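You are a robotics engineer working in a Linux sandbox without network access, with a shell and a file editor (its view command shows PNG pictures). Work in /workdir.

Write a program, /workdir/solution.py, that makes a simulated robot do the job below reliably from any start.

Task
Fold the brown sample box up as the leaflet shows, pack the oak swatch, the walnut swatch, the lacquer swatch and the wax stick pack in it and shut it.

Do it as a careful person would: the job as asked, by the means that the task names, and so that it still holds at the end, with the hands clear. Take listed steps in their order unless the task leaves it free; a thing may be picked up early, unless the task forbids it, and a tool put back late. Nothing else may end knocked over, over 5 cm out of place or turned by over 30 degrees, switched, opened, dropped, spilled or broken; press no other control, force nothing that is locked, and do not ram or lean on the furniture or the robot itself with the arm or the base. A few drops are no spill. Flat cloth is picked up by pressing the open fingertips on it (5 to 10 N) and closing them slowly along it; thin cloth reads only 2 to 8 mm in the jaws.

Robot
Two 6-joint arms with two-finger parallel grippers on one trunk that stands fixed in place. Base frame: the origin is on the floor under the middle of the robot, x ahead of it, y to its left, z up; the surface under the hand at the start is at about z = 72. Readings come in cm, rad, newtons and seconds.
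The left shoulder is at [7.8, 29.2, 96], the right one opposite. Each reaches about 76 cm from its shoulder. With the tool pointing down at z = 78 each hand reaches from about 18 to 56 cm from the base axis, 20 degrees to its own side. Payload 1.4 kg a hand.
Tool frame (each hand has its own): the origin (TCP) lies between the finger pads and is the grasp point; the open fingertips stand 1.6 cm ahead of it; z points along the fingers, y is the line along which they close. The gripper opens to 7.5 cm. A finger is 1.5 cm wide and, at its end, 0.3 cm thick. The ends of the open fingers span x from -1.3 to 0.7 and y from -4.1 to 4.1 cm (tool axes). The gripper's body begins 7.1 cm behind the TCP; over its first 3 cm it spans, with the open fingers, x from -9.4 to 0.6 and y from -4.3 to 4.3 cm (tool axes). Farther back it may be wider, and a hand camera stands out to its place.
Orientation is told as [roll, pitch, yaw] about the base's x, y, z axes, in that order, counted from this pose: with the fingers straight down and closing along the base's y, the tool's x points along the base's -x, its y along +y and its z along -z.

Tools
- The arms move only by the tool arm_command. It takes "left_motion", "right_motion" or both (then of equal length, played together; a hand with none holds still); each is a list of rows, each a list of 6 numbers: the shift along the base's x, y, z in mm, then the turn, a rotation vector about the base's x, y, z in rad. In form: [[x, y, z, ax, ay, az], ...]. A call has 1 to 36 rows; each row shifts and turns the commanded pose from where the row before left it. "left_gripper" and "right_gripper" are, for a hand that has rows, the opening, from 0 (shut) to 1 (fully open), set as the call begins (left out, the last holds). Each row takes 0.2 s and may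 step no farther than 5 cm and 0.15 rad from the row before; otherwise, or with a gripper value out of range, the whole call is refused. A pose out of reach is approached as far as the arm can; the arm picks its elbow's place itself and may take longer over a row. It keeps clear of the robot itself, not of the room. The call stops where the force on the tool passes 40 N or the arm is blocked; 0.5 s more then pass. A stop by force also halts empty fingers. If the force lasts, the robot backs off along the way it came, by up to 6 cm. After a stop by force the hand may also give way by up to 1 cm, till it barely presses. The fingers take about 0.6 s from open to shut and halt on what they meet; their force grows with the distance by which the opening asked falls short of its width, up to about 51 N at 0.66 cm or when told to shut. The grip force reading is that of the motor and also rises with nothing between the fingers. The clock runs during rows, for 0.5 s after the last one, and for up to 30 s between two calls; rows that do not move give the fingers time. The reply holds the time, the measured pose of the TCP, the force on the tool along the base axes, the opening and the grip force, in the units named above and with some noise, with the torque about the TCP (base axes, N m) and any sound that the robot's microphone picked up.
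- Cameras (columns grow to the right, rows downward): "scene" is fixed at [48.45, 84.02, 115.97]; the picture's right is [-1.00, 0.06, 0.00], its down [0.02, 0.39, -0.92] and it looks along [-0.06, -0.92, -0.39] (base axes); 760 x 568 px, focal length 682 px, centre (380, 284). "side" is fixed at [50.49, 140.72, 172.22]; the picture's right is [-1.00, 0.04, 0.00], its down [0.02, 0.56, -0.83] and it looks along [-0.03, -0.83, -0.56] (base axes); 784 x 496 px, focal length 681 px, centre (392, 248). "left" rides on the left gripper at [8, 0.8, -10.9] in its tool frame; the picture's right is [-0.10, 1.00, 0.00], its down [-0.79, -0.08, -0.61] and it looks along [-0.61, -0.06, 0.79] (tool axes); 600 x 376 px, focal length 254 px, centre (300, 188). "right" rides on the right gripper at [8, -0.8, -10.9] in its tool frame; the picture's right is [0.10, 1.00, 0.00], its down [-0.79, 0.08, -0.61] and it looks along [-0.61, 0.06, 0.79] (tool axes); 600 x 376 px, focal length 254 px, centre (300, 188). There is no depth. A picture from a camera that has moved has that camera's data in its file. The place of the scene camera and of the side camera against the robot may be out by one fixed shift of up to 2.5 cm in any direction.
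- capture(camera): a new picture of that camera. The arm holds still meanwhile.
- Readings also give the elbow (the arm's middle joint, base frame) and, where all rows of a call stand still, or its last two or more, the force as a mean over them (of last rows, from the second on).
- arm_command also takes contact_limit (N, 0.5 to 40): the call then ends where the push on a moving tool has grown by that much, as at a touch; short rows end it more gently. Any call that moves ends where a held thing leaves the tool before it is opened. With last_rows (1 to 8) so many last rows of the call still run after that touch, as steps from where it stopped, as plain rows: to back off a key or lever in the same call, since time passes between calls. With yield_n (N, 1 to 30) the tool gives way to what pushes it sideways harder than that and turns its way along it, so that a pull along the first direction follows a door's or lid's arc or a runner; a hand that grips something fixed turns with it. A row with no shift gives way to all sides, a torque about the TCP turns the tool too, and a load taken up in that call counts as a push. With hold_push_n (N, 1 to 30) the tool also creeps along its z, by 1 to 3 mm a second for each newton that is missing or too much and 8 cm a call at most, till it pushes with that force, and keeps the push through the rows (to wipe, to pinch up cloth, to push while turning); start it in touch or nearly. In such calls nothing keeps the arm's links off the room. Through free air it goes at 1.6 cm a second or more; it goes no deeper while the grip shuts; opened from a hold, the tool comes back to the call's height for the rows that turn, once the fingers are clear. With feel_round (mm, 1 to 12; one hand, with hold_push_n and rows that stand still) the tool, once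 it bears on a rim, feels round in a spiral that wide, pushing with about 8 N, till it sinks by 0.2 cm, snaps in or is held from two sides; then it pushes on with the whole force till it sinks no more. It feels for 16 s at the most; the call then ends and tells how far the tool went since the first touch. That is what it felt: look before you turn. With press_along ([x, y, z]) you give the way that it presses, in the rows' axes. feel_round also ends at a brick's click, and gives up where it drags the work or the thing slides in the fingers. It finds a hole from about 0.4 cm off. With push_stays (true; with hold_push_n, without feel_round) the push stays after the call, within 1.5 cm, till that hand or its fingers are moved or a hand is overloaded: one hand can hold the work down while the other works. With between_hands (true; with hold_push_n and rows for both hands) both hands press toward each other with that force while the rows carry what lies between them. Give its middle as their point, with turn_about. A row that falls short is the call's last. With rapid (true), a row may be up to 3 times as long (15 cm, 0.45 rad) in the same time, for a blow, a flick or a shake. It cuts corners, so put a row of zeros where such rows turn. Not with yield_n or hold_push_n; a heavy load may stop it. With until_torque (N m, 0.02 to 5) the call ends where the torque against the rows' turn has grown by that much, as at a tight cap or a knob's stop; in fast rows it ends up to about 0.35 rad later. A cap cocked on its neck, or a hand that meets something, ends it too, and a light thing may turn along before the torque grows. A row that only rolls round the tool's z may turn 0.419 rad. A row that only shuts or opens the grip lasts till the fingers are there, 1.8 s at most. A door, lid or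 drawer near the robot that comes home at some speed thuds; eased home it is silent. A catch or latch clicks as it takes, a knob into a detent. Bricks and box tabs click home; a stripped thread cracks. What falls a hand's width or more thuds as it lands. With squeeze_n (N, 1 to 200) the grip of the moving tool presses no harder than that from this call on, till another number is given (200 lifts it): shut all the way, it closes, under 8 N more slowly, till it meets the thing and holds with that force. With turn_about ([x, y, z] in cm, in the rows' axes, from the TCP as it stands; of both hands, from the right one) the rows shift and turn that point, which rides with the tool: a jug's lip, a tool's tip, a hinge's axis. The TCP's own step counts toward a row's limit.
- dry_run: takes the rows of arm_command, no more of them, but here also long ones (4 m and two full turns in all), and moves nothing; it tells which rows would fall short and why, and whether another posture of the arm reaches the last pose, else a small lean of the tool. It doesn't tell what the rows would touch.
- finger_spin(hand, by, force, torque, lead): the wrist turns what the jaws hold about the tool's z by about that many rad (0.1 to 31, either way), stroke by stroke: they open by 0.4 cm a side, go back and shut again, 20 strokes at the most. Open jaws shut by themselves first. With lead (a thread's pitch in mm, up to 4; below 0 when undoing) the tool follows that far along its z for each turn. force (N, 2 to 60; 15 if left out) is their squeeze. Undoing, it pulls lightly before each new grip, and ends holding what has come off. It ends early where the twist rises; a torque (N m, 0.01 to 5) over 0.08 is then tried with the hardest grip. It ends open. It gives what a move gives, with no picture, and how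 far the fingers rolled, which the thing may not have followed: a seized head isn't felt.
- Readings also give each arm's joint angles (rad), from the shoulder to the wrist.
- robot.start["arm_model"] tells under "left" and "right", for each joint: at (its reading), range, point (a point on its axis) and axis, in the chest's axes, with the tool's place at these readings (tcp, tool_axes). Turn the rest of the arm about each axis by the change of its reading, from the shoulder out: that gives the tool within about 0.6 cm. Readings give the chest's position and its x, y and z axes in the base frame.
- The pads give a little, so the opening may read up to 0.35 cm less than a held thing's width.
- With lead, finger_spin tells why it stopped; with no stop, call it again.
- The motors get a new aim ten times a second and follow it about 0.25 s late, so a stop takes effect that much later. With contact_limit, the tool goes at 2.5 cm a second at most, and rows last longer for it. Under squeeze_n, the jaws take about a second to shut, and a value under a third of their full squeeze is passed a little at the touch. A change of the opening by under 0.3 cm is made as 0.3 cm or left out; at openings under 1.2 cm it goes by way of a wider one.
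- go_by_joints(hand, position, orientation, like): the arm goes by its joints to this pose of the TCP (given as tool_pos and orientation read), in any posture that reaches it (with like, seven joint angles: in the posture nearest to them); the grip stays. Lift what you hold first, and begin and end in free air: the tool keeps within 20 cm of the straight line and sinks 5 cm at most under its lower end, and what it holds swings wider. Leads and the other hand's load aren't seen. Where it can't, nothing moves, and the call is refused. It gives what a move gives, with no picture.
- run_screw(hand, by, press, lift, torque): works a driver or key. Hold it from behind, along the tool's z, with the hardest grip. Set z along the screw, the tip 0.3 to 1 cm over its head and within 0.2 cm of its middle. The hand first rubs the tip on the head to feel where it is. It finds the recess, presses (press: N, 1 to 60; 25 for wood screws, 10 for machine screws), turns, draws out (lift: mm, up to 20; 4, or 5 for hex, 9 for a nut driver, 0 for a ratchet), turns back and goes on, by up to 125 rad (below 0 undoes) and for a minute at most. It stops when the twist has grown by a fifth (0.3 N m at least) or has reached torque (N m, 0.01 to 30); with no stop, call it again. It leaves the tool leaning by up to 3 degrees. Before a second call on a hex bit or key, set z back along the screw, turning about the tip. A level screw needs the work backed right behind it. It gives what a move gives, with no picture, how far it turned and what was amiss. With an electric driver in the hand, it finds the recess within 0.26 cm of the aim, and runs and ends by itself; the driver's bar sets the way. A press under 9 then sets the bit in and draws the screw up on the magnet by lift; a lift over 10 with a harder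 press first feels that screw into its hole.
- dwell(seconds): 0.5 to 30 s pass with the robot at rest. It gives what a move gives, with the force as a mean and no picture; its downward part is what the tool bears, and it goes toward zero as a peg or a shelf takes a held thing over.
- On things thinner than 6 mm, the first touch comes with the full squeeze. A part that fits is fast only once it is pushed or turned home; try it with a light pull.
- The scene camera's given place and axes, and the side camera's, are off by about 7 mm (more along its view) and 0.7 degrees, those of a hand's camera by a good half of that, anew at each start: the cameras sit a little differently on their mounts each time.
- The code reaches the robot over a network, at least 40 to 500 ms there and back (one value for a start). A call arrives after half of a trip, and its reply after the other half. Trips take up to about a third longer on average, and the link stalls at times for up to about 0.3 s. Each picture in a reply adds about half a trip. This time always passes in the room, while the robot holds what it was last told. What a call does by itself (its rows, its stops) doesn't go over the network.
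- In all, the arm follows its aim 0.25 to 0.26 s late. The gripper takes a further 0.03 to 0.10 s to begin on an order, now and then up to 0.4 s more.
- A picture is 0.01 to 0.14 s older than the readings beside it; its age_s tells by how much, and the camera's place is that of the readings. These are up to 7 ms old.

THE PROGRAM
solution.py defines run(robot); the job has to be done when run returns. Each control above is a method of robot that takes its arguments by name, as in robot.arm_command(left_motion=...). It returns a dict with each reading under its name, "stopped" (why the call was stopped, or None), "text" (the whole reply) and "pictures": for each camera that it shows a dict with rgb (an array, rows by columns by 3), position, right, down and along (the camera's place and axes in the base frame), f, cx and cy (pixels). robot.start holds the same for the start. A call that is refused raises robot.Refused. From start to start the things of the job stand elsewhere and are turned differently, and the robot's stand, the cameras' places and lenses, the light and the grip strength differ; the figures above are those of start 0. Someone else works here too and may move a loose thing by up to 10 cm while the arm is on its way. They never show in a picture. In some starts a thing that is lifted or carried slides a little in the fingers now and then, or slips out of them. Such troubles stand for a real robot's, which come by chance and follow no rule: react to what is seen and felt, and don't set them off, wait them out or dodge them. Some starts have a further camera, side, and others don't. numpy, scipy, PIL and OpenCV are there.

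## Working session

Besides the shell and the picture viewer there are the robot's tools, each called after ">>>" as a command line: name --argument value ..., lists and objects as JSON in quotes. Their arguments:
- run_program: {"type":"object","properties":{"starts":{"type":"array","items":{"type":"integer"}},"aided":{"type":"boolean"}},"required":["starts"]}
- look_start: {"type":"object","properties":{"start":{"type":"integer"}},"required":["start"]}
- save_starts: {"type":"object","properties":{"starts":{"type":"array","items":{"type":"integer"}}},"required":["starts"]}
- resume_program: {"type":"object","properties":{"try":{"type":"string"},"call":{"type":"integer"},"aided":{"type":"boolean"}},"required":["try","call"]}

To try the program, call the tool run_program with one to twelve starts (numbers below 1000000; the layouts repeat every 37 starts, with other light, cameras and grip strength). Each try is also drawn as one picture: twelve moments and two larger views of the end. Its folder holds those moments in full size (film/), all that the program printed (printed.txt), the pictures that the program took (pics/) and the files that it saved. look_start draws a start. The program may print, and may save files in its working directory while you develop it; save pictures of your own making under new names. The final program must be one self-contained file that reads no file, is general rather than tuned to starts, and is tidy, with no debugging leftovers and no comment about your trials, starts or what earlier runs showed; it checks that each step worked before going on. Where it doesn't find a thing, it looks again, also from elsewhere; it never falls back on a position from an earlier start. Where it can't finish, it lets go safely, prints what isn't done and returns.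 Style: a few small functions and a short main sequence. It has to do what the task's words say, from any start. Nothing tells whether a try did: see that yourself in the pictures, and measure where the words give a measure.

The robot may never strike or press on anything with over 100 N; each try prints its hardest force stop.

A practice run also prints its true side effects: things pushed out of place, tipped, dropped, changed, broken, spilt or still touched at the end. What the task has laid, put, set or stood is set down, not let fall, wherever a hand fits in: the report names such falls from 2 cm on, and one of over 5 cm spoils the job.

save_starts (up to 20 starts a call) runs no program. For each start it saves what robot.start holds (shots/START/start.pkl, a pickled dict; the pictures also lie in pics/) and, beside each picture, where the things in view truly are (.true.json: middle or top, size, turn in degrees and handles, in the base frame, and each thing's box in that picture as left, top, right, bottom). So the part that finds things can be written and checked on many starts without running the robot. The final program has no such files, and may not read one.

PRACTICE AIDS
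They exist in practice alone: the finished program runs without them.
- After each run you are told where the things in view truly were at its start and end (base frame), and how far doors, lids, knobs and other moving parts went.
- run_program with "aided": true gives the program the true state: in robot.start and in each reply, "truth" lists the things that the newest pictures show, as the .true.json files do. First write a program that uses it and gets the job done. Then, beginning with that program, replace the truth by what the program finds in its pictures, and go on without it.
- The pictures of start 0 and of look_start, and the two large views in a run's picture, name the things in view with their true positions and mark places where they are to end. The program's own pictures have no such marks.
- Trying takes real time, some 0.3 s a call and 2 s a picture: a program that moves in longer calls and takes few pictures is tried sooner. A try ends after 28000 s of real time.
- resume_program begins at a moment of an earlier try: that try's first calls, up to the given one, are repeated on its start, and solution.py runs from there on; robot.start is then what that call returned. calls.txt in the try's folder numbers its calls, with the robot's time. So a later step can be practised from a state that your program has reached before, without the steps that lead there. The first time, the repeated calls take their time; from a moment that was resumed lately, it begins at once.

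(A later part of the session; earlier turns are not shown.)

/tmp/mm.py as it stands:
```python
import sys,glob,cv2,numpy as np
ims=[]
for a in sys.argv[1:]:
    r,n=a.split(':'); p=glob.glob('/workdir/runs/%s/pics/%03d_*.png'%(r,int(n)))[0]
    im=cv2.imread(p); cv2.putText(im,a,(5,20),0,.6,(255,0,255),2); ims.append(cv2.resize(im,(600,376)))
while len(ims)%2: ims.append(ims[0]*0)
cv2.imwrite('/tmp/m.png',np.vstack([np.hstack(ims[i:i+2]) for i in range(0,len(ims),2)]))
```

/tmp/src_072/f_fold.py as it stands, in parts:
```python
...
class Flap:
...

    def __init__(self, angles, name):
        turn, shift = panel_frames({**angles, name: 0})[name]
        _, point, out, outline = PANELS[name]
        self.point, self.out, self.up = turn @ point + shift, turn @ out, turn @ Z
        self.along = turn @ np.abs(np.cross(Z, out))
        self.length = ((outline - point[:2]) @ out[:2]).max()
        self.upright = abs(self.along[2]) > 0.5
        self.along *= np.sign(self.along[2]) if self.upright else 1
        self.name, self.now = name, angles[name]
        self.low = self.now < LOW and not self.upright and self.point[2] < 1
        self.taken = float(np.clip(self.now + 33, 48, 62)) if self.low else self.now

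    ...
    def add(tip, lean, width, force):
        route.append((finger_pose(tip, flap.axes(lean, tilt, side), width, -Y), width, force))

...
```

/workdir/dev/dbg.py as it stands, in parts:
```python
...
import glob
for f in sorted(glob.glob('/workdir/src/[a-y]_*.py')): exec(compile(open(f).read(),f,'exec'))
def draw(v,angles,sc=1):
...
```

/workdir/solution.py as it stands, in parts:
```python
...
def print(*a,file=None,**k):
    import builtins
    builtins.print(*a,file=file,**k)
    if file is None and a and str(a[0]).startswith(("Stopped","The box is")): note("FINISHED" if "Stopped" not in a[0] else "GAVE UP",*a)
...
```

```bash
cd /workdir; cat > dev/strip <<'EOF'
#!/usr/bin/env python3
# strip [out]: the final program, without development lines; lists unused names
import sys,glob,ast,re,py_compile
out=sys.argv[1] if len(sys.argv)>1 else '/workdir/solution.py'
parts=[]
for f in sorted(glob.glob('/workdir/src/[a-y]_*.py')):
    parts.append(''.join(l for l in open(f) if not l.rstrip().endswith('# dev')).strip('\n'))
s='\n\n\n'.join(parts)+'\n'
s=re.sub(r', "[^"]*"  # devarg\n',', ',s)
open(out,'w').write(s); py_compile.compile(out,doraise=True)
t=ast.parse(s)
used={n.id for n in ast.walk(t) if isinstance(n,ast.Name) and isinstance(n.ctx,ast.Load)}|{n.attr for n in ast.walk(t) if isinstance(n,ast.Attribute) and isinstance(n.ctx,ast.Load)}
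import builtins
defined=set(dir(builtins))
for n in ast.walk(t):
    if isinstance(n,(ast.FunctionDef,ast.ClassDef)):
        defined.add(n.name)
        if n.name not in used and n.name not in('run','__init__'): print('unused def',n.name)
    if isinstance(n,(ast.Import,ast.ImportFrom)):
        for a in n.names:
            defined.add(a.asname or a.name)
            if (a.asname or a.name) not in used: print('unused import',a.name)
    if isinstance(n,ast.Name) and isinstance(n.ctx,ast.Store): defined.add(n.id)
    if isinstance(n,ast.arg): defined.add(n.arg)
    if isinstance(n,ast.ExceptHandler) and n.name: defined.add(n.name)
    if isinstance(n,ast.FunctionDef):
        loads={m.id for m in ast.walk(n) if isinstance(m,ast.Name) and isinstance(m.ctx,ast.Load)}
        for a in n.args.args+n.args.kwonlyargs:
            if a.arg not in loads and a.arg not in('self','_'): print('unused arg',n.name,a.arg)
        for m in ast.walk(n):
            if isinstance(m,ast.Name) and isinstance(m.ctx,ast.Store) and m.id not in loads and m.id!='_': print('unused local',n.name,m.id)
for n in t.body:
    if isinstance(n,ast.Assign):
        for m in ast.walk(n):
            if isinstance(m,ast.Name) and isinstance(m.ctx,ast.Store) and m.id not in used: print('unused global',m.id)
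for n in ast.walk(t):
    if isinstance(n,ast.Name) and isinstance(n.ctx,ast.Load) and n.id not in defined: print('UNDEFINED',n.id,n.lineno)
print(len(s.split('\n')),'lines; longest',max(map(len,s.split('\n'))))
EOF
chmod +x dev/strip; dev/strip /tmp/stripped.py; cat src/f_fold.py
```

```text
unused arg follow name
unused def on_plane
unused global HANDS
2363 lines; longest 165
# ---- Ways to work on the card ----

LOW = 42
SIDES = ("sideR", "sideL")
SQUARE = dict.fromkeys(SIDES, 92)
LOCKED = {**dict.fromkeys(SIDES + ("fearR", "fearL", "front"), 90.0), "inner": 180.0}
WORK_PLACES = list(product(product((34, 37, 40, 43), (-9, -13, -17, -21)), range(-120, -221, -10)))
STATIONS = (((36, -9), -172), ((40, -11), -213), ((40, -13), -170))
UPRIGHT = (90, 75, 105, 60, 120, 48, 132)
HOLDING_LEANS = ((12, 0), (26, 0), (30, 35), (30, -35), (38, 0), (24, 65), (36, 45))
TILTS = (0, 15, -15, 30, -30, 42, -42, 52, -52)


def distance_to(cell, place):
    """How far the box is from a place and heading; a quarter of a cm counts for a degree."""
    return np.linalg.norm(place[0] - cell.origin[:2]) + abs(wrap(place[1] - cell.yaw)) / 4


def work_place(cell, plan):
    """The nearest other place to which the box can be slid so that a plan works out."""
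    card = card_points(cell.angles)[::9]
    for place in sorted(WORK_PLACES, key=partial(distance_to, cell)):
        if distance_to(cell, place) > 2.5 and max(cell.angles[side] for side in SIDES) > LOW:
            with cell.supposing(origin=vec(*place[0], TABLE), turn=turn_z(place[1]), margin=0.1):
                fits = cell.supported(np.zeros(3), 4) and cell.room_round(card) > -1.5 and plan()
            if fits and len(plan_slide(cell, sliding_way(cell, *place))[0]) > 6:
                return place


def make_room(cell, plan):
    """Slide the box, or else put an item aside, so that a plan works out. Returns whether there was a way to."""
    place = work_place(cell, plan)
    if place:
        note("--- arrange", plan.func.__name__, *place)  # dev
        steer(cell, *place)
        return True
    with cell.table.ignoring_items():
        hindered = cell.items and plan()
    if hindered:
        put_aside(cell, min(cell.items, key=lambda name: cdist([cell.item(name)[0]], card_points(cell.angles)).min()))
    return bool(hindered)


def arrange(cell, plans, what):
    """Plan a step, by the first of the ways to plan it that works out, if need be after making room for it."""
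    for plan in plans:
        found = plan()
        for _ in range(3):
            if found or not make_room(cell, plan):
                break
            found = plan()
        if found:
            return found
    for margin, plan in product((0, -0.05), plans):
        with cell.supposing(margin=margin):
            found = plan()
        if found:
            note("--- arrange tight", margin)  # dev
            return found
    raise Failed(f"the hands cannot reach the {what}")


class Flap:
    """A panel's hinge as it lies now: a point on it, the way out when flat, the way up, and the way along."""

    def __init__(self, angles, name):
        turn, shift = panel_frames({**angles, name: 0})[name]
        _, point, out, outline = PANELS[name]
        self.point, self.out, self.up = turn @ point + shift, turn @ out, turn @ Z
        self.along = turn @ np.abs(np.cross(Z, out))
        self.length = ((outline - point[:2]) @ out[:2]).max()
        self.upright = abs(self.along[2]) > 0.5
        self.along *= np.sign(self.along[2]) if self.upright else 1
        self.name, self.now = name, angles[name]
        self.low = self.now < LOW and not self.upright and self.point[2] < 1
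        self.taken = float(np.clip(self.now + 33, 48, 62)) if self.low else self.now

    def way(self, angle):
        return np.cos(np.radians(angle)) * self.out + np.sin(np.radians(angle)) * self.up

    def at(self, angle, radius, along=0.0, inward=0.0):
        return self.point + radius * self.way(angle) + along * self.along + inward * self.way(angle + 90)

    def axes(self, angle, tilt, side):
        """Tool axes in the flap's plane, tilted along the hinge; side tells toward which end the camera looks."""
        cos, sin, way = np.cos(np.radians(tilt)), np.sin(np.radians(tilt)), self.way(angle)
        return tool_axes(cos * way + sin * self.along, side * (cos * self.along - sin * way))

    def grip(self, angle, along, tilt, side):
        """The pose that holds the flap by its faces."""
        return self.at(angle, 0.62 * self.length, along), self.axes(angle, tilt, side)

    def grips(self, angles, *how):
        tip, axes = self.grip(0, *how)
        turns = Rotation.from_rotvec(np.outer(angles, np.cross(self.out, self.up)), degrees=True).as_matrix()
        return list(zip(turns @ (tip - self.point) + self.point, turns @ axes))


def finger_pose(tip, axes, width, toward):
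    """The pose that puts the fingertip on that side at a place."""
    return tip - width / 2 * axes[:, 1] * np.sign(axes[:, 1] @ toward), axes


def resting(most):
    """The angle to which a crease springs back after it was held for a while."""
    return 0.59 * most


def pinch_path(hand, flap, along, side, press=28):
    """Poses that roll the open hand about its inner fingertip, which presses on the card next to a flap."""
    pivot, span = flap.at(0, flap.length - 6.9, along, CARD / 2), 6.9
    path = [finger_pose(pivot + lift * Z, flap.axes(86.5, 0, side), span + 0.9, -flap.out) for lift in (1.4, -0.3)]
    for lean, slack in ((-3.5, 0.9), (-3.5, 0.2), (-1, 0.1), (6, 0), (15, -0.3), (24, -0.8), (31, -1.5), (37, -1.9)):
        pose = finger_pose(pivot, flap.axes(90 + lean, 0, side), span + slack, -flap.out)
        path.append(hand.pushing(pose, -press * Z, pivot - pose[0]))
    return path


def plan_pinch(cell, name, places, facing=1.0):
    """How many poses of a pinch can be taken, and how; a hand that rolls toward its shoulder has less hold."""
    flap, card, ways = Flap(cell.angles, name), card_points(cell.angles), []
    for hand, along, side in product((cell.right, cell.left), places, (1, -1)):
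        if -flap.out @ hand.toward_shoulder(flap.at(0, 0, along)) <= facing:
            path = pinch_path(hand, flap, along, side, 0)
            count = hand.follows(path)
            count = count >= 9 and hand.follows(pinch_path(hand, flap, along, side)[:count])
            if count >= 9:
                meets = any(hand_meets((tip + 0.5 * Z, axes), 7.5, card[card[:, 2] > 1.5], 0.5) for tip, axes in path[3:count:2])
                ways.append((count - 2 * meets - 1.5 * cell.tried["pinch", name, hand.name, along, side], (count, hand, along, side)))
    return max(ways, key=lambda way: way[0], default=(0, None))[1]


def pinch_lift(cell, name, places):
    """Crease a flat flap so that its edge stays off the table."""
    count, hand, along, side = arrange(cell, [partial(plan_pinch, cell, name, places, facing) for facing in (0.57, 1.0)], name)
    note("--- pinch", name, hand.name, along, side, count)  # dev
    cell.tried["pinch", name, hand.name, along, side] += 1
    cell.other(hand).park()
    flap = Flap(cell.angles, name)
    tip, axes = pinch_path(hand, flap, along, side)[0]
    hand.travel((tip + 5 * Z, axes), 7.5)
    hand.look(0.4)
    hand.move([(tip, axes)])
    hand.trim()
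    hand.touch((tip, axes))
    path = pinch_path(hand, flap, along, side)[:count]
    with suppress(Failed):
        hand.move(path[1:3], step=1.2, settle=1)
        hand.ease(30)
        hand.move(path[3:4], 0, squeeze_n=21, settle=5)
        where(hand, "shut", name)  # dev
        hand.move(path[4:], turn=0.06, settle=1)
    where(hand, "rolled", name)  # dev
    if hand.width > 2.8:
        cell.wait(20)
        where(hand, "held", name)  # dev
        cell.angles[name] = max(cell.angles[name], 25 if flap.length < 4.2 else 19)
    else:
        cell.angles[name] += 2
    with suppress(Failed):
        hand.move([hand.pushing(hand.pose, -8 * Z)], 7.5, settle=1)
    hand.move([(tip + 0.3 * Z - 0.5 * flap.out, flap.axes(105, 0, side)), (tip + 5 * Z, axes)], 7.5)
    hand.look(1.2, **{name: 10})


def holding_path(hand, spot, lean, swing, turn, press=20):
    toward = turn_z(swing) @ hand.toward_shoulder(spot)
    pose = spot, tool_axes(leaning(toward, lean), turn_z(turn) @ toward)
    return [(spot + 7 * Z, pose[1]), (spot + 1.2 * Z, pose[1]), pose, hand.pushing(pose, -press * Z) if press and hand.reaches([pose], 0) else pose]


def hold_beside(holder, spots, room):
    """A way to press on the card at one of the spots, clear of the room that the other arm takes."""
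    card, best = card_points(holder.cell.angles), (1.8, None)
    room = room[np.unique(np.round(room / 1.2), axis=0, return_index=True)[1]]
    for (lean, swing), spot, turn in product(HOLDING_LEANS, spots, (0, 45, -45, 85, -85)):
        hold = vec(*spot, CARD), lean, swing, turn
        pose = holding_path(holder, *hold, 0)[2]
        if holder.cell.supported(hold[0], 2) and gap(holder.room([pose], 0), room) > best[0] and not hand_meets(pose, 0, card[card[:, 2] > 0.8], 0.6):
            path = holding_path(holder, *hold)
            clear = holder.reaches(path, 0) and gap(holder.room(path[2:], 0), room)
            if clear > 4.5:
                return hold
            best = (clear, hold) if clear > best[0] else best
    return best[1]


def hold_down(holder, hold):
    holder.cell.other(holder).park()
    holder.travel(holding_path(holder, *hold)[0], 0)
    holder.look(0.3)
    holder.move(holding_path(holder, *hold)[1:2], step=1.5)
    holder.touch(holding_path(holder, *hold)[2], CARD)
    holder.move(holding_path(holder, *hold)[3:], step=1.5, settle=1)
    where(holder, "holding", "-")  # dev


def approach(flap, along, tilt, side):
    """Poses that bring the fingers, 3 cm open, round a flap's edge; under a low flap, one slides along the table."""
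    tip, axes = flap.grip(flap.taken, along, tilt, side)
    if not flap.low:
        return [(tip - back * axes[:, 2], axes) for back in (5.5, 3, 0)]
    edge, low = flap.at(flap.now, flap.length, along), 0.3 + 0.45 * abs(np.sin(np.radians(tilt)))
    slope = flap.way(flap.taken) / flap.way(flap.taken)[2]
    under = edge - (edge[2] - low) * slope
    outside = under + 1.05 * np.linalg.norm(slope) * flap.out
    above = outside + max(edge[2] + 0.2 - low, 0.6) * slope
    path = [finger_pose(spot, axes, 3, flap.out) for spot in (above + 3.4 * Z, above, outside, under)]
    return path + [(under - 0.3 * Z, axes)]


def rolls(cell, flap, least, goal, places, tilts):
    """The ways to turn a flap in one grip, the best first: how far, with which hand, and how."""
    angles, found = np.linspace(flap.taken, goal, 25), []
    card = card_points(cell.angles, np.array(NAMES)[CARRIED[flap.name]])
    needed = np.sum([angle < least or resting(angle) < flap.now + 3 for angle in angles])
    for tilt, along, side in product(tilts, places, (-1, 1)):
        path = flap.grips(angles, along, tilt, side)
        for hand in (cell.right, cell.left):
            count = hand.follows(path, 0.3)
            if count > needed and hand.reaches(approach(flap, along, tilt, side), 3):
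                count = next((k for k in range(count) if hand_meets(path[k], 0.3, card)), count)
                if count > needed:
                    score = angles[count - 1] - 12 * (abs(along) > 7) - 0.5 * tilts.index(tilt) - 8 * cell.tried[flap.name, hand.name, along, tilt, side]
                    found.append((score, angles[count - 1], hand, (along, tilt, side)))
    return [way[1:] for way in sorted(found, key=lambda way: -way[0])]


def take_flap(hand, name, *how, squeeze=200):
    """Grip a flap by its faces. Returns the angle at which it is held."""
    cell = hand.cell
    hand.travel(approach(Flap(cell.angles, name), *how)[0], 3)
    hand.look(0.4, **{name: 4})
    flap = Flap(cell.angles, name)
    path = approach(flap, *how)
    hand.move(path[1:2])
    hand.trim()
    if flap.low and cell.supported(path[2][0], 1.5):
        hand.touch(path[2])
    hand.move(path[2:4], step=0.7 if flap.low else 1.2, settle=1)
    where(hand, "around", name)  # dev
    hand.move(path[-1:], 0, squeeze_n=squeeze, step=0.6, settle=4)
    where(hand, "gripped", name)  # dev
    if hand.width < 0.1:
        cell.doubt(**{name: 40})
        raise Failed(f"the fingers missed the {name}")
    return flap.taken


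def let_go(hand, slid=1.2, **doubts):
    hand.move([hand.aim], 3, settle=1)
    hand.back_off(5.5)
    hand.look(slid, **doubts)


def note_fold(cell, name, most):
    """Expect a crease to spring back from this angle; the flaps on it may have been bent on the way."""
    cell.angles[name] = max(cell.angles[name], resting(most))
    cell.doubt(**{hinge: 12 for hinge in HINGES if name in (hinge, PANELS[hinge][0])})


def plan_roll(cell, name, least, goal, places, tilts, spots):
    flap = Flap(cell.angles, name)
    for limit, hand, how in rolls(cell, flap, least, goal, places, tilts)[:6]:
        if not spots:
            return limit, hand, how, None
        path = flap.grips(np.linspace(flap.taken, limit, 8), *how)
        hold = hold_beside(cell.other(hand), spots, hand.room(path + approach(flap, *how)[:1], 3))
        if hold:
            return limit, hand, how, hold


def turn_flap(hand, flap, start, limit, how, push):
    """Turn a gripped flap as far as it goes toward the limit, hold it there until the crease has set, and ease it back."""
    with suppress(Failed):
        for angles in np.linspace(start, limit, 10)[1:].reshape(3, 3):
            hand.ease()
            hand.move([hand.pushing(pose, -push * Z) for pose in flap.grips(angles, *how)], turn=0.07)
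    most = 90 + np.degrees(rotvec(hand.aim[1] @ flap.grip(90, *how)[1].T) @ np.cross(flap.out, flap.up))
    where(hand, "rolled", flap.name, PANELS[flap.name][0])  # dev
    if hand.width < 0.08:
        hand.cell.angles[flap.name] = max(flap.now, resting(most) / 2)
        raise Slipped(f"the {flap.name} left the fingers")
    hand.cell.wait(5 if flap.upright else 30)
    where(hand, "held", flap.name, PANELS[flap.name][0])  # dev
    note_fold(hand.cell, flap.name, most)
    hand.move(flap.grips(np.linspace(most, max(resting(most) + 6, start), 5), *how), turn=0.09)


def roll_flap(cell, name, enough, goal, places, tilts=TILTS, spots=()):
    """Grip a flap by its faces and turn it toward the goal; the other hand holds the box at one of the spots, if any."""
    limit, hand, how, hold = arrange(cell, [partial(plan_roll, cell, name, least, goal, places, tilts, spots) for least in (enough, 0)], name)
    note("--- roll", name, limit, hand.name, *how, *(hold or ()))  # dev
    cell.tried[(name, hand.name, *how)] += 1
    hold_down(cell.other(hand), hold) if hold else cell.other(hand).park()
    slid = 0.3 if hold else 1.2
    try:
        start = take_flap(hand, name, *how)
        turn_flap(hand, Flap({**cell.angles, **SQUARE}, name), start, limit, how, 0 if hold else 3)
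    except Failed:
        note("  roll failed")  # dev
        cell.doubt(**{name: 30})
        slid = 2.5
    let_go(hand, slid)
    if hold:
        hand.park()
        cell.other(hand).back_off(7)


def pressing_route(flap, goal, along, side):
    """One fingertip stands on the card while the other one lays a raised flap over toward it."""
    pivot = flap.at(0, -min(flap.length + 1.3, 6.8 - flap.length * np.cos(np.radians(flap.now))), along, CARD / 2)
    axes = flap.axes(90 + np.clip((flap.now - 65) / 2, 0, 12), 0, side)
    route = [(finger_pose(pivot + lift * Z, axes, 7.5, -flap.out), 7.5, np.zeros(3)) for lift in (7, 3.5, -0.3)]
    route.append((route[-1][0], 7.5, -12 * Z))
    for angle in np.linspace(flap.now, goal, 8)[1:]:
        span = flap.at(angle, 0.66 * flap.length, along, -0.3) - pivot
        width = min(np.linalg.norm(span), 7.5)
        axes = flap.axes(90 + np.degrees(np.arcsin(span[2] / width)), 0, side)
        route.append((finger_pose(pivot, axes, width, -flap.out), width, -22 * Z))
    return route


def can_follow(hand, route):
    return all(hand.reaches([pose], width) and hand.reaches([hand.pushing(pose, force)], width) for pose, width, force in route)


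def plan_press(cell, name, goal, places):
    flap, card = Flap(cell.angles, name), card_points(cell.angles, np.array(NAMES)[CARRIED[name]])
    for along, hand, side in product(places, (cell.right, cell.left), (1, -1)):
        route = pressing_route(flap, goal, along, side)
        if can_follow(hand, route) and not any(hand_meets(pose, width, card[card[:, 2] > 0.8]) for pose, width, _ in route):
            return hand, (goal, along, side)


def press_flap(cell, name, goal, places):
    """Lay a raised flap far over, so that it springs back to upright; the hand falls short of the goal by a little."""
    hand, how = arrange(cell, [partial(plan_press, cell, name, goal, places)], name)
    note("--- press", name, hand.name, *how)  # dev
    cell.other(hand).park()
    hand.travel(*pressing_route(Flap(cell.angles, name), *how)[0][:2])
    hand.look(0.4, **{name: 4})
    route = pressing_route(Flap(cell.angles, name), *how)
    hand.move([route[1][0]])
    hand.trim(0.25)
    hand.touch(route[2][0], CARD)
    with suppress(Failed):
        follow(hand, route[3:], name, step=1.5, turn=0.08)
    cell.wait(30)
    where(hand, "held", name)  # dev
    note_fold(cell, name, goal - 13)
    with suppress(Failed):
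        follow(hand, [(pose, width, -10 * Z) for pose, width, _ in route[-3:2:-2]], name)
    hand.move([pose for pose, _, _ in route[2::-2]], 7.5)
    hand.look(0.8)


def fold_flap(cell, name, places, least, rest):
    """Turn a flap that lies on the table past upright, so that it springs back to the angle rest, or to the least one."""
    goal, middle, rolled, presses = rest / resting(1), [along for along in places if abs(along) < 7], False, 0
    for attempt in range(10):
        flap, farthest = Flap(cell.angles, name), min(goal, 155)
        if flap.now > least - 2 * max(presses - 1, 0):
            return
        if flap.now < (17 if attempt < 2 else 11):
            pinch_lift(cell, name, middle)
        elif flap.now < 55 or not rolled and rolls(cell, flap, farthest - 5, farthest, places, TILTS):
            roll_flap(cell, name, 105, farthest, places)
            rolled = True
        else:
            press_flap(cell, name, min(goal + 13 + 5 * presses, 182), middle)
            presses += 1
    raise Failed(f"the {name} does not stay up")


def fold_ear(cell, name, least=79):
    """Turn an ear past square, while the other hand holds the box by card that lies flat."""
    spots = [spot for spot in product((-5, 0, 5), (-10, -5, 0, 5, 10)) if np.linalg.norm(spot - PANELS[name][1][:2]) > 12.5]
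    spots = sorted((spot for spot in spots if spot[1] > -4 or not cell.locked), key=lambda spot: abs(spot[1]) > 7)
    for attempt in range(5):
        if cell.angles[name] > (least if attempt < 2 else 70):
            return
        roll_flap(cell, name, 140, 150, (0.0,), UPRIGHT, spots)
    raise Failed(f"the {name} does not stay folded")


def sliding_way(cell, spot, yaw):
    """Shifts and turns (box frame) that lead the box to a place and heading, in a bow round what stands on the table."""
    shift, swing = (vec(*spot, TABLE) - cell.origin) @ cell.turn * vec(1, 1, 0), wrap(yaw - cell.yaw)
    card = card_points(cell.angles)[::9]

    def way(bow):
        return [(share * shift + np.sin(np.pi * share) * bow, share * swing) for share in np.linspace(0, 1, 11)]

    def cost(bow):
        return np.linalg.norm(bow) + sum(max(1 - cell.room_round(card @ turn_z(turn).T + place), 0) + 3 * (not cell.supported(place, 4))
                                         for place, turn in way(bow))

    return way(min((size * heading(toward) for size in (0, 4, 8) for toward in range(0, 360, 45)), key=cost))


def sliding_path(pose, way):
    """The poses that take the gripped box along a way; the pads and the card give by a few degrees."""
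    return [(turn_z(swing) @ pose[0] + shift + 0.5 * Z, turn_z(swing + np.clip(swing, -4, 4)) @ pose[1]) for shift, swing in way]


def plan_slide(cell, way):
    """The grip on a side that takes the box farthest along a way, after that part of the way."""
    best = [], None, None, None
    for tilt, name, hand, along, side in product(TILTS, SIDES, (cell.right, cell.left), (3, -3, 6, -6), (-1, 1)):
        flap = Flap(cell.angles, name)
        if len(best[0]) < len(way) and flap.now > LOW and hand.reaches(approach(flap, along, tilt, side), 3):
            pose = flap.grip(flap.now, along, tilt, side)
            count = hand.follows(sliding_path(pose, way), 3)
            if count > len(best[0]) and not hand_meets(pose, 3, card_points(cell.angles, [name])):
                best = way[:count], hand, name, (along, tilt, side)
    return best


def slide(hand, way):
    cell, (tip, axes) = hand.cell, hand.pose
    hand.move(sliding_path((tip, axes), way), step=1.2, turn=0.05, settle=1)
    hand.trim(0.6, 4, vec(1, 1, 0))
    turn = turn_z(np.degrees(rotvec(hand.pose[1] @ axes.T)[2]) - np.clip(way[-1][1], -4, 4))
    cell.origin, cell.turn = cell.in_base((hand.pose[0] - turn @ tip) * vec(1, 1, 0)), cell.turn @ turn
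    hand.relax()


def steer(cell, spot, yaw):
    """Slide the box to a place and heading, by a raised side."""
    for attempt in range(4):
        if distance_to(cell, (spot, yaw)) < 2.5 + attempt / 2:
            return
        way, hand, name, how = plan_slide(cell, sliding_way(cell, spot, yaw))
        if len(way) < 3:
            raise Failed("the box cannot be moved to where both hands reach it")
        note("--- steer", name, hand.name, len(way), *how, "to", spot, yaw, "room", min(cell.room_round(card_points(cell.angles) @ turn_z(t).T + p) for p, t in way))  # dev
        cell.other(hand).park()
        take_flap(hand, name, *how)
        slide(hand, way[1:])
        where(hand, "steered", name)  # dev
        let_go(hand)


def follow(hand, route, name, **options):
    """Go along a route of poses, each with its opening and the force that it takes."""
    for pose, width, force in route:
        with suppress(Slipped):
            hand.move([hand.pushing(pose, force)], width, **options)
        where(hand, "route", *name.split())  # dev


def lifting_route(angles, *how):
    """The inner wall, held by its faces, draws the front wall up and lets it down again."""
    route = [(pose, 3, np.zeros(3)) for pose in approach(Flap(angles, "inner"), *how)[:1]]
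    for front, bend, pull in ((15, 5, 1), (35, -5, 3), (52, -22, 5), (65, -33, 6), (45, -15, 2), (30, 0, 0)):
        pose = Flap({**angles, "front": front}, "inner").grip(angles["inner"] + bend, *how)
        route.append((pose, 0, pull * Flap(angles, "front").way(front + 90)))
    return route


def hold_during(hand, route, along):
    """If the hand can follow the route: how the other one can hold the box meanwhile, in line with the push."""
    if can_follow(hand, route):
        room = np.concatenate([hand.room([pose, hand.pushing(pose, force)], width) for pose, width, force in route])
        return hold_beside(hand.cell.other(hand), [(along, 1), (along, 3.5), (along - 2, 4), (along, 5)], room)


def plan_lift(cell):
    for tilt, hand, side in product(TILTS[:7], (cell.left, cell.right), (1, -1)):
        hold = hold_during(hand, lifting_route(cell.angles, 0, tilt, side), 0)
        if hold:
            return hand, (0, tilt, side), hold


def lift_front(cell):
    """Crease the front wall, so that a finger fits under it."""
    hand, how, hold = arrange(cell, [partial(plan_lift, cell)], "front wall")
    note("--- lift front", hand.name, *how, *hold)  # dev
    hold_down(cell.other(hand), hold)
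    take_flap(hand, "inner", *how)
    follow(hand, lifting_route(cell.angles, *how)[1:], "front inner", step=0.8)
    cell.angles["front"] = 25
    let_go(hand, 0.3, front=12, inner=12)
    hand.park()
    cell.other(hand).back_off(7)


def closing_route(angles, along, tilt, side):
    """One finger's pad raises the front wall; then the other finger turns the inner wall over the ears and down."""
    flap, route = Flap(angles, "front"), []

    def add(tip, lean, width, force):
        route.append((finger_pose(tip, flap.axes(lean, tilt, side), width, -Y), width, force))

    for back, up, push in ((7.0, 5, 0), (6.4, 1.6, 0), (6.2, -0.1, 2), (6.0, 0.9, 0), (4.0, 0.8, 0)):
        add(flap.at(0, back, along) + up * Z, 50, 7.2, -push * Z)
    for front, lean, depth, push in ((40, 55, 1.4, 2), (57, 62, 1.7, 3), (70, 56, 1.8, 5), (82, 50, 1.9, 7), (90, 44, 2.0, 8)):
        add(flap.at(front, flap.length, along, -CARD / 2) - depth * flap.way(max(lean, front)), lean, 7.2, push * flap.way(front + 90))
    for lean, width, *force in ((45, 4.5, 7, -2), (58, 3.9, 4, -7), (72, 3.5, 2, -9), (84, 3.0, 0, -9), (90, 2.2, 0, -7)):
        add(flap.at(90, 2.6, along, -CARD / 2), lean, width, vec(0, *force))
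    return route


def stroking_route(along, axes):
    return [((vec(along, -7.25, height), axes), width, -push * Z) for height, width, push in ((3.0, 2.3, 0), (1.7, 1.2, 17))]


def topping_route(along, lean, toward, turn):
    """The shut fingertips press on the top of the front wall."""
    spot, axes = vec(along, -7.15, 5.3), tool_axes(leaning(heading(toward), lean), heading(turn))
    return [((spot + lift * Z, axes), 0, vec(0, push / 14, -push)) for lift, push in ((6, 0), (1.3, 0), (0, 8), (0, 28))]


def plan_top(hand, room):
    for lean, along, toward, turn in product((0, 12, 24), (-4.5, -6), (180, 135, 90), (90, 65, 115)):
        route = topping_route(along, lean, toward, turn)
        if can_follow(hand, route) and gap(hand.room([route[0][0], route[3][0], hand.pushing(*route[3][::2])], 0), room) > 2.5:
            return along, lean, toward, turn


def plan_close(cell):
    for how in ((2, 35, 1), (2, 26, 1), (3, 42, 1), (1, 18, 1)):
        route = closing_route(cell.angles, *how)
        stroke = stroking_route(how[0], route[-1][0][1])
        hold = hold_during(cell.left, route + stroke, how[0])
        top = hold and plan_top(cell.right, cell.left.room([stroke[0][0], cell.left.pushing(*stroke[1][::2])], 2.3))
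        if top:
            return how, hold, top


def stroke_down(hand, along, axes, squeeze):
    """Squeeze the double wall and stroke down it, which draws the inner wall down."""
    (high, width, _), (low, _, force) = stroking_route(along, axes)
    hand.relax()
    hand.move([high], max(width, hand.width + 0.6 * (squeeze > 13)), settle=1)
    hand.trim(0.7, 1.2)
    hand.lead = np.zeros(3)
    where(hand, "high", "front", "inner", "top")  # dev
    with suppress(Failed):
        hand.move([high], 0, squeeze_n=squeeze, settle=6)
        where(hand, "soft", "front", "inner", "top")  # dev
        hand.move([hand.pushing(low, force)], step=1, settle=2)
    where(hand, "down", "front", "inner", "top")  # dev


def turn_in(hand, how):
    """Raise the front wall and turn the inner wall over the ears. Returns the hand's axes."""
    cell = hand.cell
    hand.travel(*closing_route(cell.angles, *how)[0][:2])
    hand.look(inner=4, front=4)
    route = closing_route(cell.angles, *how)
    hand.move([route[1][0]], step=1.2)
    hand.touch(route[2][0])
    hand.move([route[3][0]])
    hand.trim(0.25)
    follow(hand, route[4:], "front inner top", step=0.9, turn=0.08)
    cell.wait(1)
    if hand.width > 2.9:
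        cell.angles.update(front=45, inner=100)
        raise Failed("the inner wall does not go over the ears")
    cell.angles.update(front=90, inner=175)
    return route[-1][0][1]


def press_top(hand, top):
    route = topping_route(*top)
    hand.back_off(8)
    hand.travel(*route[0][:2])
    with suppress(Lost):
        hand.look(0.3, inner=6)
    hand.move([route[1][0]], step=1.5)
    hand.trim()
    with suppress(Failed):
        follow(hand, route[2:], "front inner top", step=1, settle=1)


def close_front(cell):
    """Raise the front wall, fold the inner wall over the ears and press its tabs into the floor until they click."""
    how, hold, top = arrange(cell, [partial(plan_close, cell)], "front wall")
    note("--- close front", *how, *hold, *top)  # dev
    hand, helper, clicks = cell.left, cell.right, cell.clicks
    hold_down(helper, hold)
    axes = turn_in(hand, how)
    stroke_down(hand, how[0], axes, 13)
    if cell.clicks == clicks:
        press_top(helper, top)
    for attempt in range(6):
        if cell.clicks == clicks:
            stroke_down(hand, how[0], axes, 14 + 10 * attempt * (hand.width > 1.6))
            cell.wait(4)
    cell.locked = LOCKED if cell.clicks > clicks else {}
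    cell.angles.update(cell.locked or dict(front=55, inner=110))
    cell.doubts = {name: doubt for name, doubt in cell.doubts.items() if name not in cell.locked}
    hand.relax()
    hand.move([(hand.aim[0] + 0.5 * Z, axes)], 4, settle=1)
    helper.back_off(6)
    helper.park()
    hand.back_off(7)
    if not cell.locked:
        raise Failed("the tabs of the front wall did not click")
    hand.look(1.0)
```

```bash
cd /workdir; for s in 59 63 51 42 49; do echo "=== $s"; grep -n -A22 -m1 -e "--- shut" runs/072_start$s/log.txt | grep -v "trim\|TXT" | cut -c1-170; done
```

```text
=== 59
456:--- shut 30 75 0 [-0.0,0.47,-0.88] [1.0,0.0,0.0]
457-look 762 l 0.71 off [0.2,0.7,-0.9] [2.5,-0.5,-3.2] boxerr [-0.0,0.1] 0.8 back 30/33
459-  horn 766 l tip [-0.2,-7.0,4.0] w 1.2 g 12 F [-1,-1,1] front=90 boxerr [-0.1,0.3] 0.8
460-  horn 768 l tip [-0.2,-6.9,3.4] w 1.51 g 12 F [1,-1,0] front=90 boxerr [-0.1,0.3] 0.8
461-look 770 r 0.79 off [-0.4,-0.6,-0.9] [-3.7,2.5,1.9] boxerr [-0.2,0.1] -0.4 back 30/33 lid 2/-0
463-  route 773 r tip [-0.5,23.0,7.6] w 0.84 g 0 F [-1,1,-1] tuck=80 boxerr [-0.2,0.1] -0.4
464-  route 774 r tip [-0.5,20.4,10.8] w 0.84 g 0 F [-2,1,0] lid=2 tuck=80 boxerr [-0.2,0.1] -0.4
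465-  route 775 r tip [-0.3,17.0,13.5] w 0.84 g 0 F [-1,1,-1] lid=4 tuck=80 boxerr [-0.2,0.1] -0.4
466-  route 776 r tip [-0.3,13.3,15.4] w 0.84 g 0 F [-1,2,0] lid=6 tuck=80 boxerr [-0.2,0.1] -0.4
467-  route 777 r tip [-0.1,10.5,16.2] w 0.84 g 0 F [-2,1,0] lid=7 tuck=80 boxerr [-0.2,0.1] -0.4 tilt 1
468-  route 778 r tip [-0.0,7.0,16.4] w 0.84 g 0 F [-1,1,0] lid=7 tuck=80 boxerr [-0.2,0.1] -0.4 tilt 1
469-  route 779 r tip [0.0,5.3,14.8] w 0.84 g 0 F [-1,0,1] lid=16 tuck=80 boxerr [-0.2,0.1] -0.4 tilt 1
470-  route 780 r tip [0.0,3.9,13.3] w 0.84 g 0 F [0,1,2] lid=27 tuck=80 boxerr [-0.2,0.1] -0.4 tilt 1
471-  route 781 r tip [0.0,2.6,11.7] w 0.84 g 0 F [-1,1,1] back=90 lid=38 tuck=80 boxerr [-0.2,0.1] -0.4
472-  route 782 r tip [0.0,1.8,10.1] w 0.84 g 1 F [2,1,2] back=90 lid=50 tuck=80 boxerr [-0.2,0.1] -0.4
473-  route 783 r tip [0.1,1.1,8.8] w 0.84 g 1 F [-1,0,3] back=90 lid=58 tuck=80 boxerr [-0.2,0.1] -0.4
474-  route 784 r tip [0.2,0.9,7.6] w 0.81 g 0 F [-1,1,4] back=90 lid=67 tuck=93 boxerr [-0.2,0.1] -0.4
475-  route 786 r tip [0.2,1.0,7.3] w 0.81 g 0 F [-1,3,14] back=90 lid=68 tuck=96 boxerr [-0.2,0.1] -0.4
476-  route 788 r tip [0.3,1.3,5.3] w 0.78 g 0 F [-1,1,13] back=88 lid=88 tuck=107 boxerr [-0.1,0.1] -0.4
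477-  left off 789 l tip [-0.2,-10.5,10.7] w 3.19 g 0 F [-1,1,1] back=88 lid=88 tuck=107 boxerr [-0.1,0.1] -0.4
478-  route 790 r tip [0.3,1.4,5.1] w 0.76 g 0 F [-1,0,16] back=88 lid=88 wingR=100 tuck=107 wingL=96 boxerr [-0.1,0.1] -0.4
=== 63
427:--- shut 30 75 0 [-0.0,0.47,-0.88] [1.0,0.0,0.0]
428-look 697 l 0.8 off [0.2,-0.1,-0.2] [-1.4,0.3,3.0] boxerr [0.1,-0.1] -1.1 back 26/28
430-  horn 701 l tip [-0.1,-7.0,3.9] w 1.2 g 9 F [-1,0,1] front=89 boxerr [0.1,0.2] -1.1
431-  horn 703 l tip [-0.2,-6.9,3.4] w 1.41 g 15 F [0,0,1] front=89 boxerr [0.1,0.2] -1.1
432-look 705 r 0.86 off [-0.3,0.1,-0.5] [-3.0,1.5,-2.6] boxerr [0.2,0.3] -1.1 back 26/28 lid 0/-1
434-  route 712 r tip [-0.3,23.6,5.4] w 0.82 g 0 F [-1,1,0] tuck=79 boxerr [0.2,0.3] -0.1
435-  route 713 r tip [-0.4,20.9,9.1] w 0.82 g 0 F [0,1,0] tuck=79 boxerr [0.2,0.3] -0.1
436-  route 714 r tip [-0.4,17.6,12.3] w 0.82 g 0 F [-3,2,0] lid=4 tuck=79 boxerr [0.2,0.3] -0.1
437-  route 715 r tip [-0.3,13.6,14.5] w 0.82 g 0 F [0,1,0] lid=6 tuck=79 boxerr [0.2,0.3] -0.1
438-  route 716 r tip [-0.0,10.4,15.6] w 0.82 g 0 F [1,0,-1] lid=7 tuck=79 boxerr [0.2,0.3] -0.1 tilt 1
439-  route 717 r tip [-0.1,6.6,15.7] w 0.82 g 0 F [-1,2,1] lid=8 tuck=79 boxerr [0.2,0.3] -0.1 tilt 1
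440-  route 718 r tip [0.0,5.0,14.1] w 0.8 g 0 F [2,1,0] lid=18 tuck=79 boxerr [0.2,0.3] -0.1 tilt 1
441-  route 719 r tip [0.0,3.4,12.8] w 0.82 g 0 F [0,1,2] lid=29 tuck=79 boxerr [0.2,0.3] -0.1 tilt 1
442-  route 720 r tip [0.0,2.2,11.1] w 0.82 g 0 F [0,0,2] back=90 lid=42 tuck=79 boxerr [0.2,0.3] -0.1 tilt 1
443-  route 721 r tip [0.0,1.4,9.5] w 0.82 g 0 F [-1,0,2] back=90 lid=53 tuck=79 boxerr [0.2,0.3] -0.1
444-  route 722 r tip [0.1,1.0,8.5] w 0.8 g 0 F [0,0,4] back=90 lid=60 tuck=84 boxerr [0.2,0.3] -0.1
445-  route 723 r tip [0.0,0.7,7.6] w 0.8 g 0 F [0,4,9] back=90 lid=67 tuck=92 boxerr [0.2,0.3] -0.1
446-  route 725 r tip [0.1,0.9,5.4] w 0.8 g 0 F [0,1,8] back=90 lid=86 tuck=110 boxerr [0.2,0.2] -0.1
447-  left off 726 l tip [-0.1,-10.6,10.6] w 2.39 g 0 F [0,1,0] back=90 lid=86 tuck=110 boxerr [0.2,0.2] -0.1
448-  route 727 r tip [0.1,1.0,5.2] w 0.73 g 0 F [0,1,19] back=90 lid=86 wingR=102 tuck=111 wingL=96 boxerr [0.2,0.2] -0.1
449-  held 728 r tip [0.1,1.0,5.1] w 0.73 g 0 F [-1,0,17] back=90 lid=86 tuck=120 boxerr [0.2,0.2] -0.1
=== 51
439:--- shut 30 75 0 [-0.0,0.47,-0.88] [1.0,0.0,0.0]
440-  second look 0.56
441-look 732 l 0.84 off [0.1,0.4,-0.8] [1.1,3.4,3.7] boxerr [0.3,-0.2] -1.3 back 33/34
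443-  horn 737 l tip [-0.0,-7.0,4.1] w 1.18 g 19 F [0,0,1] front=89 boxerr [0.3,-0.3] -1.3
444-  horn 739 l tip [-0.1,-6.9,3.3] w 1.56 g 12 F [0,0,1] front=89 boxerr [0.3,-0.4] -1.3
445-look 741 r 0.82 off [0.0,-0.5,0.3] [2.7,-1.1,-1.1] boxerr [-0.0,-0.5] -1.4 back 33/34 lid -1/-0
447-  route 745 r tip [-0.1,22.5,7.2] w 1.03 g 0 F [0,0,0] tuck=78 boxerr [-0.0,-0.5] -0.4
448-  route 746 r tip [-0.1,20.1,10.2] w 1.03 g 0 F [-1,2,0] tuck=78 boxerr [-0.0,-0.5] -0.4
449-  route 747 r tip [-0.2,16.8,12.8] w 1.03 g 0 F [0,0,0] lid=3 tuck=78 boxerr [-0.0,-0.5] -0.4
450-  route 748 r tip [-0.1,12.9,14.6] w 1.03 g 0 F [0,1,0] lid=6 tuck=78 boxerr [-0.0,-0.5] -0.4
451-  route 749 r tip [0.1,10.3,15.5] w 1.03 g 0 F [-1,1,0] lid=7 tuck=78 boxerr [0.1,-0.5] -1.4 tilt 1
452-  route 750 r tip [0.1,6.7,15.5] w 1.03 g 0 F [-1,2,-1] lid=7 tuck=78 boxerr [0.1,-0.5] -1.4 tilt 1
453-  route 751 r tip [0.1,5.1,14.1] w 1.03 g 0 F [0,1,1] lid=17 tuck=78 boxerr [0.1,-0.5] -1.4 tilt 1
454-  route 752 r tip [0.2,3.6,12.6] w 1.03 g 0 F [0,0,3] lid=29 tuck=78 boxerr [0.1,-0.5] -1.4 tilt 1
455-  route 753 r tip [0.1,2.3,11.0] w 1.03 g 0 F [0,1,2] back=90 lid=42 tuck=78 boxerr [0.1,-0.5] -1.4 tilt 1
456-  route 754 r tip [0.1,1.4,9.3] w 1.03 g 0 F [0,0,2] back=90 lid=54 tuck=78 boxerr [0.1,-0.5] -1.4
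457-  route 755 r tip [0.1,1.0,8.4] w 1.03 g 0 F [-1,1,6] back=90 lid=61 tuck=86 boxerr [0.1,-0.5] -1.4
458-  route 756 r tip [0.1,0.7,7.5] w 0.99 g 0 F [1,3,11] back=90 lid=68 tuck=95 boxerr [0.1,-0.5] -1.4
459-  route 758 r tip [0.1,0.8,5.6] w 0.99 g 0 F [0,2,10] back=90 lid=86 tuck=111 boxerr [0.1,-0.5] -1.4
460-  left off 759 l tip [-0.0,-10.6,10.7] w 2.43 g 0 F [-2,2,0] back=90 lid=86 tuck=110 boxerr [0.0,-0.6] -0.4
461-  route 760 r tip [0.2,0.8,5.4] w 0.95 g 0 F [1,1,22] back=90 wingR=103 lid=86 tuck=111 wingL=102 boxerr [0.0,-0.6] -0.4
=== 42
475:--- shut 24 75 12 [-0.0,0.47,-0.88] [1.0,0.0,0.0]
476-  second look 0.61
477-look 821 l 0.84 off [-0.1,0.7,-0.9] [-1.4,7.5,5.4] boxerr [0.1,-0.8] -2.1 back 36/35
479-  horn 826 l tip [0.0,-7.2,3.7] w 1.2 g 10 F [0,-1,0] front=89 boxerr [0.0,-0.8] -1.1
480-  horn 828 l tip [-0.1,-7.1,3.2] w 1.47 g 8 F [0,-1,1] front=89 boxerr [0.0,-0.8] -0.1
481-look 830 r 0.9 off [0.3,-0.8,-0.2] [-1.0,-2.7,-2.3] boxerr [0.1,-0.9] 0.5 back 35/35 lid -2/-0
483-  route 834 r tip [-0.2,23.0,7.7] w 0.87 g 0 F [-3,4,1] tuck=76 boxerr [0.1,-0.9] 0.5
484-  route 835 r tip [-0.2,20.2,10.6] w 0.87 g 0 F [2,-1,1] tuck=76 boxerr [0.1,-0.9] 0.5
485-  route 836 r tip [-0.2,16.8,13.0] w 0.87 g 0 F [-2,0,0] lid=4 tuck=76 boxerr [0.1,-0.9] 0.5
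486-  route 837 r tip [-0.1,13.1,14.8] w 0.87 g 0 F [-1,2,0] lid=6 tuck=76 boxerr [0.1,-0.9] 0.5
487-  route 838 r tip [0.1,10.1,15.6] w 0.87 g 0 F [0,2,0] lid=7 tuck=76 boxerr [0.1,-0.9] 0.5
488-  route 839 r tip [0.1,6.7,15.8] w 0.87 g 0 F [0,1,0] lid=7 tuck=76 boxerr [0.1,-0.9] 0.5 tilt 1
489-  route 840 r tip [0.1,5.0,14.3] w 0.87 g 0 F [-1,2,1] lid=18 tuck=76 boxerr [0.1,-0.9] 0.5 tilt 1
490-  route 841 r tip [-0.0,3.4,12.7] w 0.87 g 0 F [3,1,2] lid=30 tuck=76 boxerr [0.1,-0.9] 0.5 tilt 1
491-  route 842 r tip [-0.0,2.3,11.0] w 0.9 g 0 F [-1,1,2] back=90 lid=42 tuck=76 boxerr [0.1,-0.9] 0.5 tilt 1
492-  route 843 r tip [-0.0,1.3,9.5] w 0.9 g 0 F [-2,0,3] back=90 lid=55 tuck=76 boxerr [0.1,-0.9] 0.5 tilt 1
493-  route 844 r tip [0.0,1.2,9.2] w 0.9 g 0 F [2,4,10] back=90 lid=56 tuck=76 boxerr [0.1,-1.0] 0.5
494-  route 845 r tip [-0.1,0.8,7.3] w 0.87 g 0 F [-1,3,9] back=90 lid=69 tuck=97 boxerr [0.1,-1.0] 0.5
495-  route 847 r tip [-0.1,0.8,5.5] w 0.87 g 0 F [-1,1,9] back=89 lid=87 tuck=109 boxerr [0.1,-1.0] 0.5
496-  left off 848 l tip [0.0,-10.9,10.5] w 2.43 g 0 F [0,0,0] back=90 lid=86 tuck=109 boxerr [0.1,-1.0] 0.5
497-  route 849 r tip [-0.1,0.8,5.3] w 0.84 g 0 F [1,1,20] back=90 wingR=103 lid=86 tuck=110 wingL=99 boxerr [0.1,-1.0] 0.5
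=== 49
519:--- shut 30 90 0 [-0.0,0.47,-0.88] [1.0,0.0,0.0]
520-look 905 l 0.76 off [0.3,0.2,-0.5] [0.7,-0.2,0.3] boxerr [0.0,0.1] 0.6 back 26/27
522-  horn 909 l tip [-0.2,-7.1,3.9] w 1.23 g 13 F [1,0,0] front=89 boxerr [0.0,0.3] 0.6
523-  horn 911 l tip [-0.2,-7.0,3.4] w 1.46 g 14 F [-2,0,2] front=89 boxerr [0.0,0.3] 0.6
524-look 913 r 0.83 off [-0.1,-0.2,0.3] [3.3,1.6,-1.3] boxerr [-0.1,0.1] 1.7 back 26/27 lid 8/8
526-  route 916 r tip [0.3,22.5,7.4] w 1.48 g 0 F [1,-1,1] lid=12 tuck=75 boxerr [-0.1,0.1] 1.7
527-  route 917 r tip [0.1,20.0,10.5] w 1.01 g 0 F [-1,1,0] lid=12 tuck=75 boxerr [-0.1,0.1] 1.7
528-  route 918 r tip [0.0,16.8,13.3] w 1.01 g 0 F [0,1,1] lid=15 tuck=75 boxerr [-0.1,0.1] 1.7
529-  route 919 r tip [-0.1,13.2,15.1] w 1.01 g 0 F [0,1,-1] lid=17 tuck=75 boxerr [-0.1,0.1] 1.7 tilt 1
530-  route 920 r tip [-0.1,10.6,15.9] w 1.01 g 0 F [-1,1,0] lid=18 tuck=75 boxerr [-0.1,0.1] 1.7 tilt 1
531-  route 921 r tip [-0.1,6.9,16.1] w 1.01 g 0 F [0,0,0] lid=19 tuck=75 boxerr [-0.1,0.1] 1.7 tilt 1
532-  route 922 r tip [-0.1,4.9,14.5] w 1.01 g 0 F [-1,1,1] lid=20 tuck=75 boxerr [-0.1,0.1] 1.7 tilt 1
533-  route 923 r tip [-0.0,3.5,12.9] w 1.01 g 0 F [1,0,2] lid=30 tuck=75 boxerr [-0.1,0.1] 1.7 tilt 1
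534-  route 924 r tip [-0.1,2.3,11.3] w 1.03 g 0 F [-1,0,2] back=90 lid=42 tuck=75 boxerr [-0.1,0.1] 1.7 tilt 1
535-  route 925 r tip [-0.1,1.4,9.8] w 1.03 g 0 F [-1,0,2] back=90 lid=52 tuck=75 boxerr [-0.1,0.1] 1.7 tilt 1
536-  route 926 r tip [-0.1,1.2,8.9] w 1.03 g 1 F [-1,3,7] back=90 lid=58 tuck=75 boxerr [-0.1,0.0] 1.7
537-  route 927 r tip [-0.1,0.8,7.7] w 1.0 g 0 F [0,4,10] back=90 lid=67 tuck=93 boxerr [-0.1,0.0] 1.7
538-  route 929 r tip [-0.2,1.0,5.7] w 1.0 g 0 F [-1,0,6] back=88 lid=88 tuck=106 boxerr [-0.1,0.0] 1.7
539-  left off 930 l tip [-0.1,-10.6,10.5] w 2.44 g 0 F [-1,0,-1] back=87 lid=89 tuck=90 boxerr [-0.1,0.0] 1.7
540-  route 931 r tip [0.0,1.4,4.7] w 0.96 g 0 F [-1,1,17] back=88 wingR=101 lid=95 tuck=85 wingL=93 boxerr [0.0,0.3] 1.7
541-  held 932 r tip [0.1,1.3,4.7] w 0.96 g 0 F [0,0,16] back=88 lid=95 tuck=85 boxerr [0.0,0.3] 1.7
```

```bash
cd /workdir; ls runs/072_start59 runs/072_start59/film | head -50; cat dev/mm.py; cat dev/part
```

```text
runs/072_start59:
calls.txt
cps.pkl
film
film.png
hist.pkl
log.txt
looks.pkl
pics
printed.txt
solution.py

runs/072_start59/film:
00_0s.png
01_55s.png
02_122s.png
03_260s.png
04_447s.png
05_695s.png
06_1060s.png
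07_1311s.png
08_1645s.png
09_1905s.png
10_2185s.png
11_2452s.png
import sys,glob,cv2,os,pickle,numpy as np
def picmap(r):
    d='/workdir/runs/'+r; H=pickle.load(open(d+'/hist.pkl','rb')); ns=[h[0] for h in H if h[1]=='capture']
    ps=sorted((p for p in glob.glob(d+'/pics/*.png') if not os.path.basename(p).startswith('000')),key=lambda p:int(os.path.basename(p).split('_')[0]))
    return dict(zip(ns,ps))
if __name__=='__main__':
    ims=[]
    for a in sys.argv[1:]:
        r,n=a.split(':'); im=cv2.imread(picmap(r)[int(n)]); cv2.putText(im,a,(5,20),0,.6,(255,0,255),2); ims.append(cv2.resize(im,(600,376)))
    while len(ims)%2: ims.append(ims[0]*0)
    cv2.imwrite('/tmp/m.png',np.vstack([np.hstack(ims[i:i+2]) for i in range(0,len(ims),2)]))
#!/usr/bin/env python3
# part RUN_startK a b : log lines between calls a and b
import sys,re,os
a,b=int(sys.argv[2]),int(sys.argv[3]); n=0; pend=[]
for l in open('/workdir/runs/'+sys.argv[1]+'/log.txt'):
    m=re.match(r'\s*(?:[a-zA-Z!]+ )+?(\d+) ',l) if not l.startswith(('---','items','  haz','  felt','  miss')) else None
    if 'trim' in l and not os.environ.get('TRIM'): continue
    if m:
        n=int(m[1])
        if a<=n<=b: print(''.join(pend),end=''); print(l.rstrip()[:int(os.environ.get('W',140))])
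        pend=[]
    else: pend.append(l.rstrip()[:120]+'\n')
```

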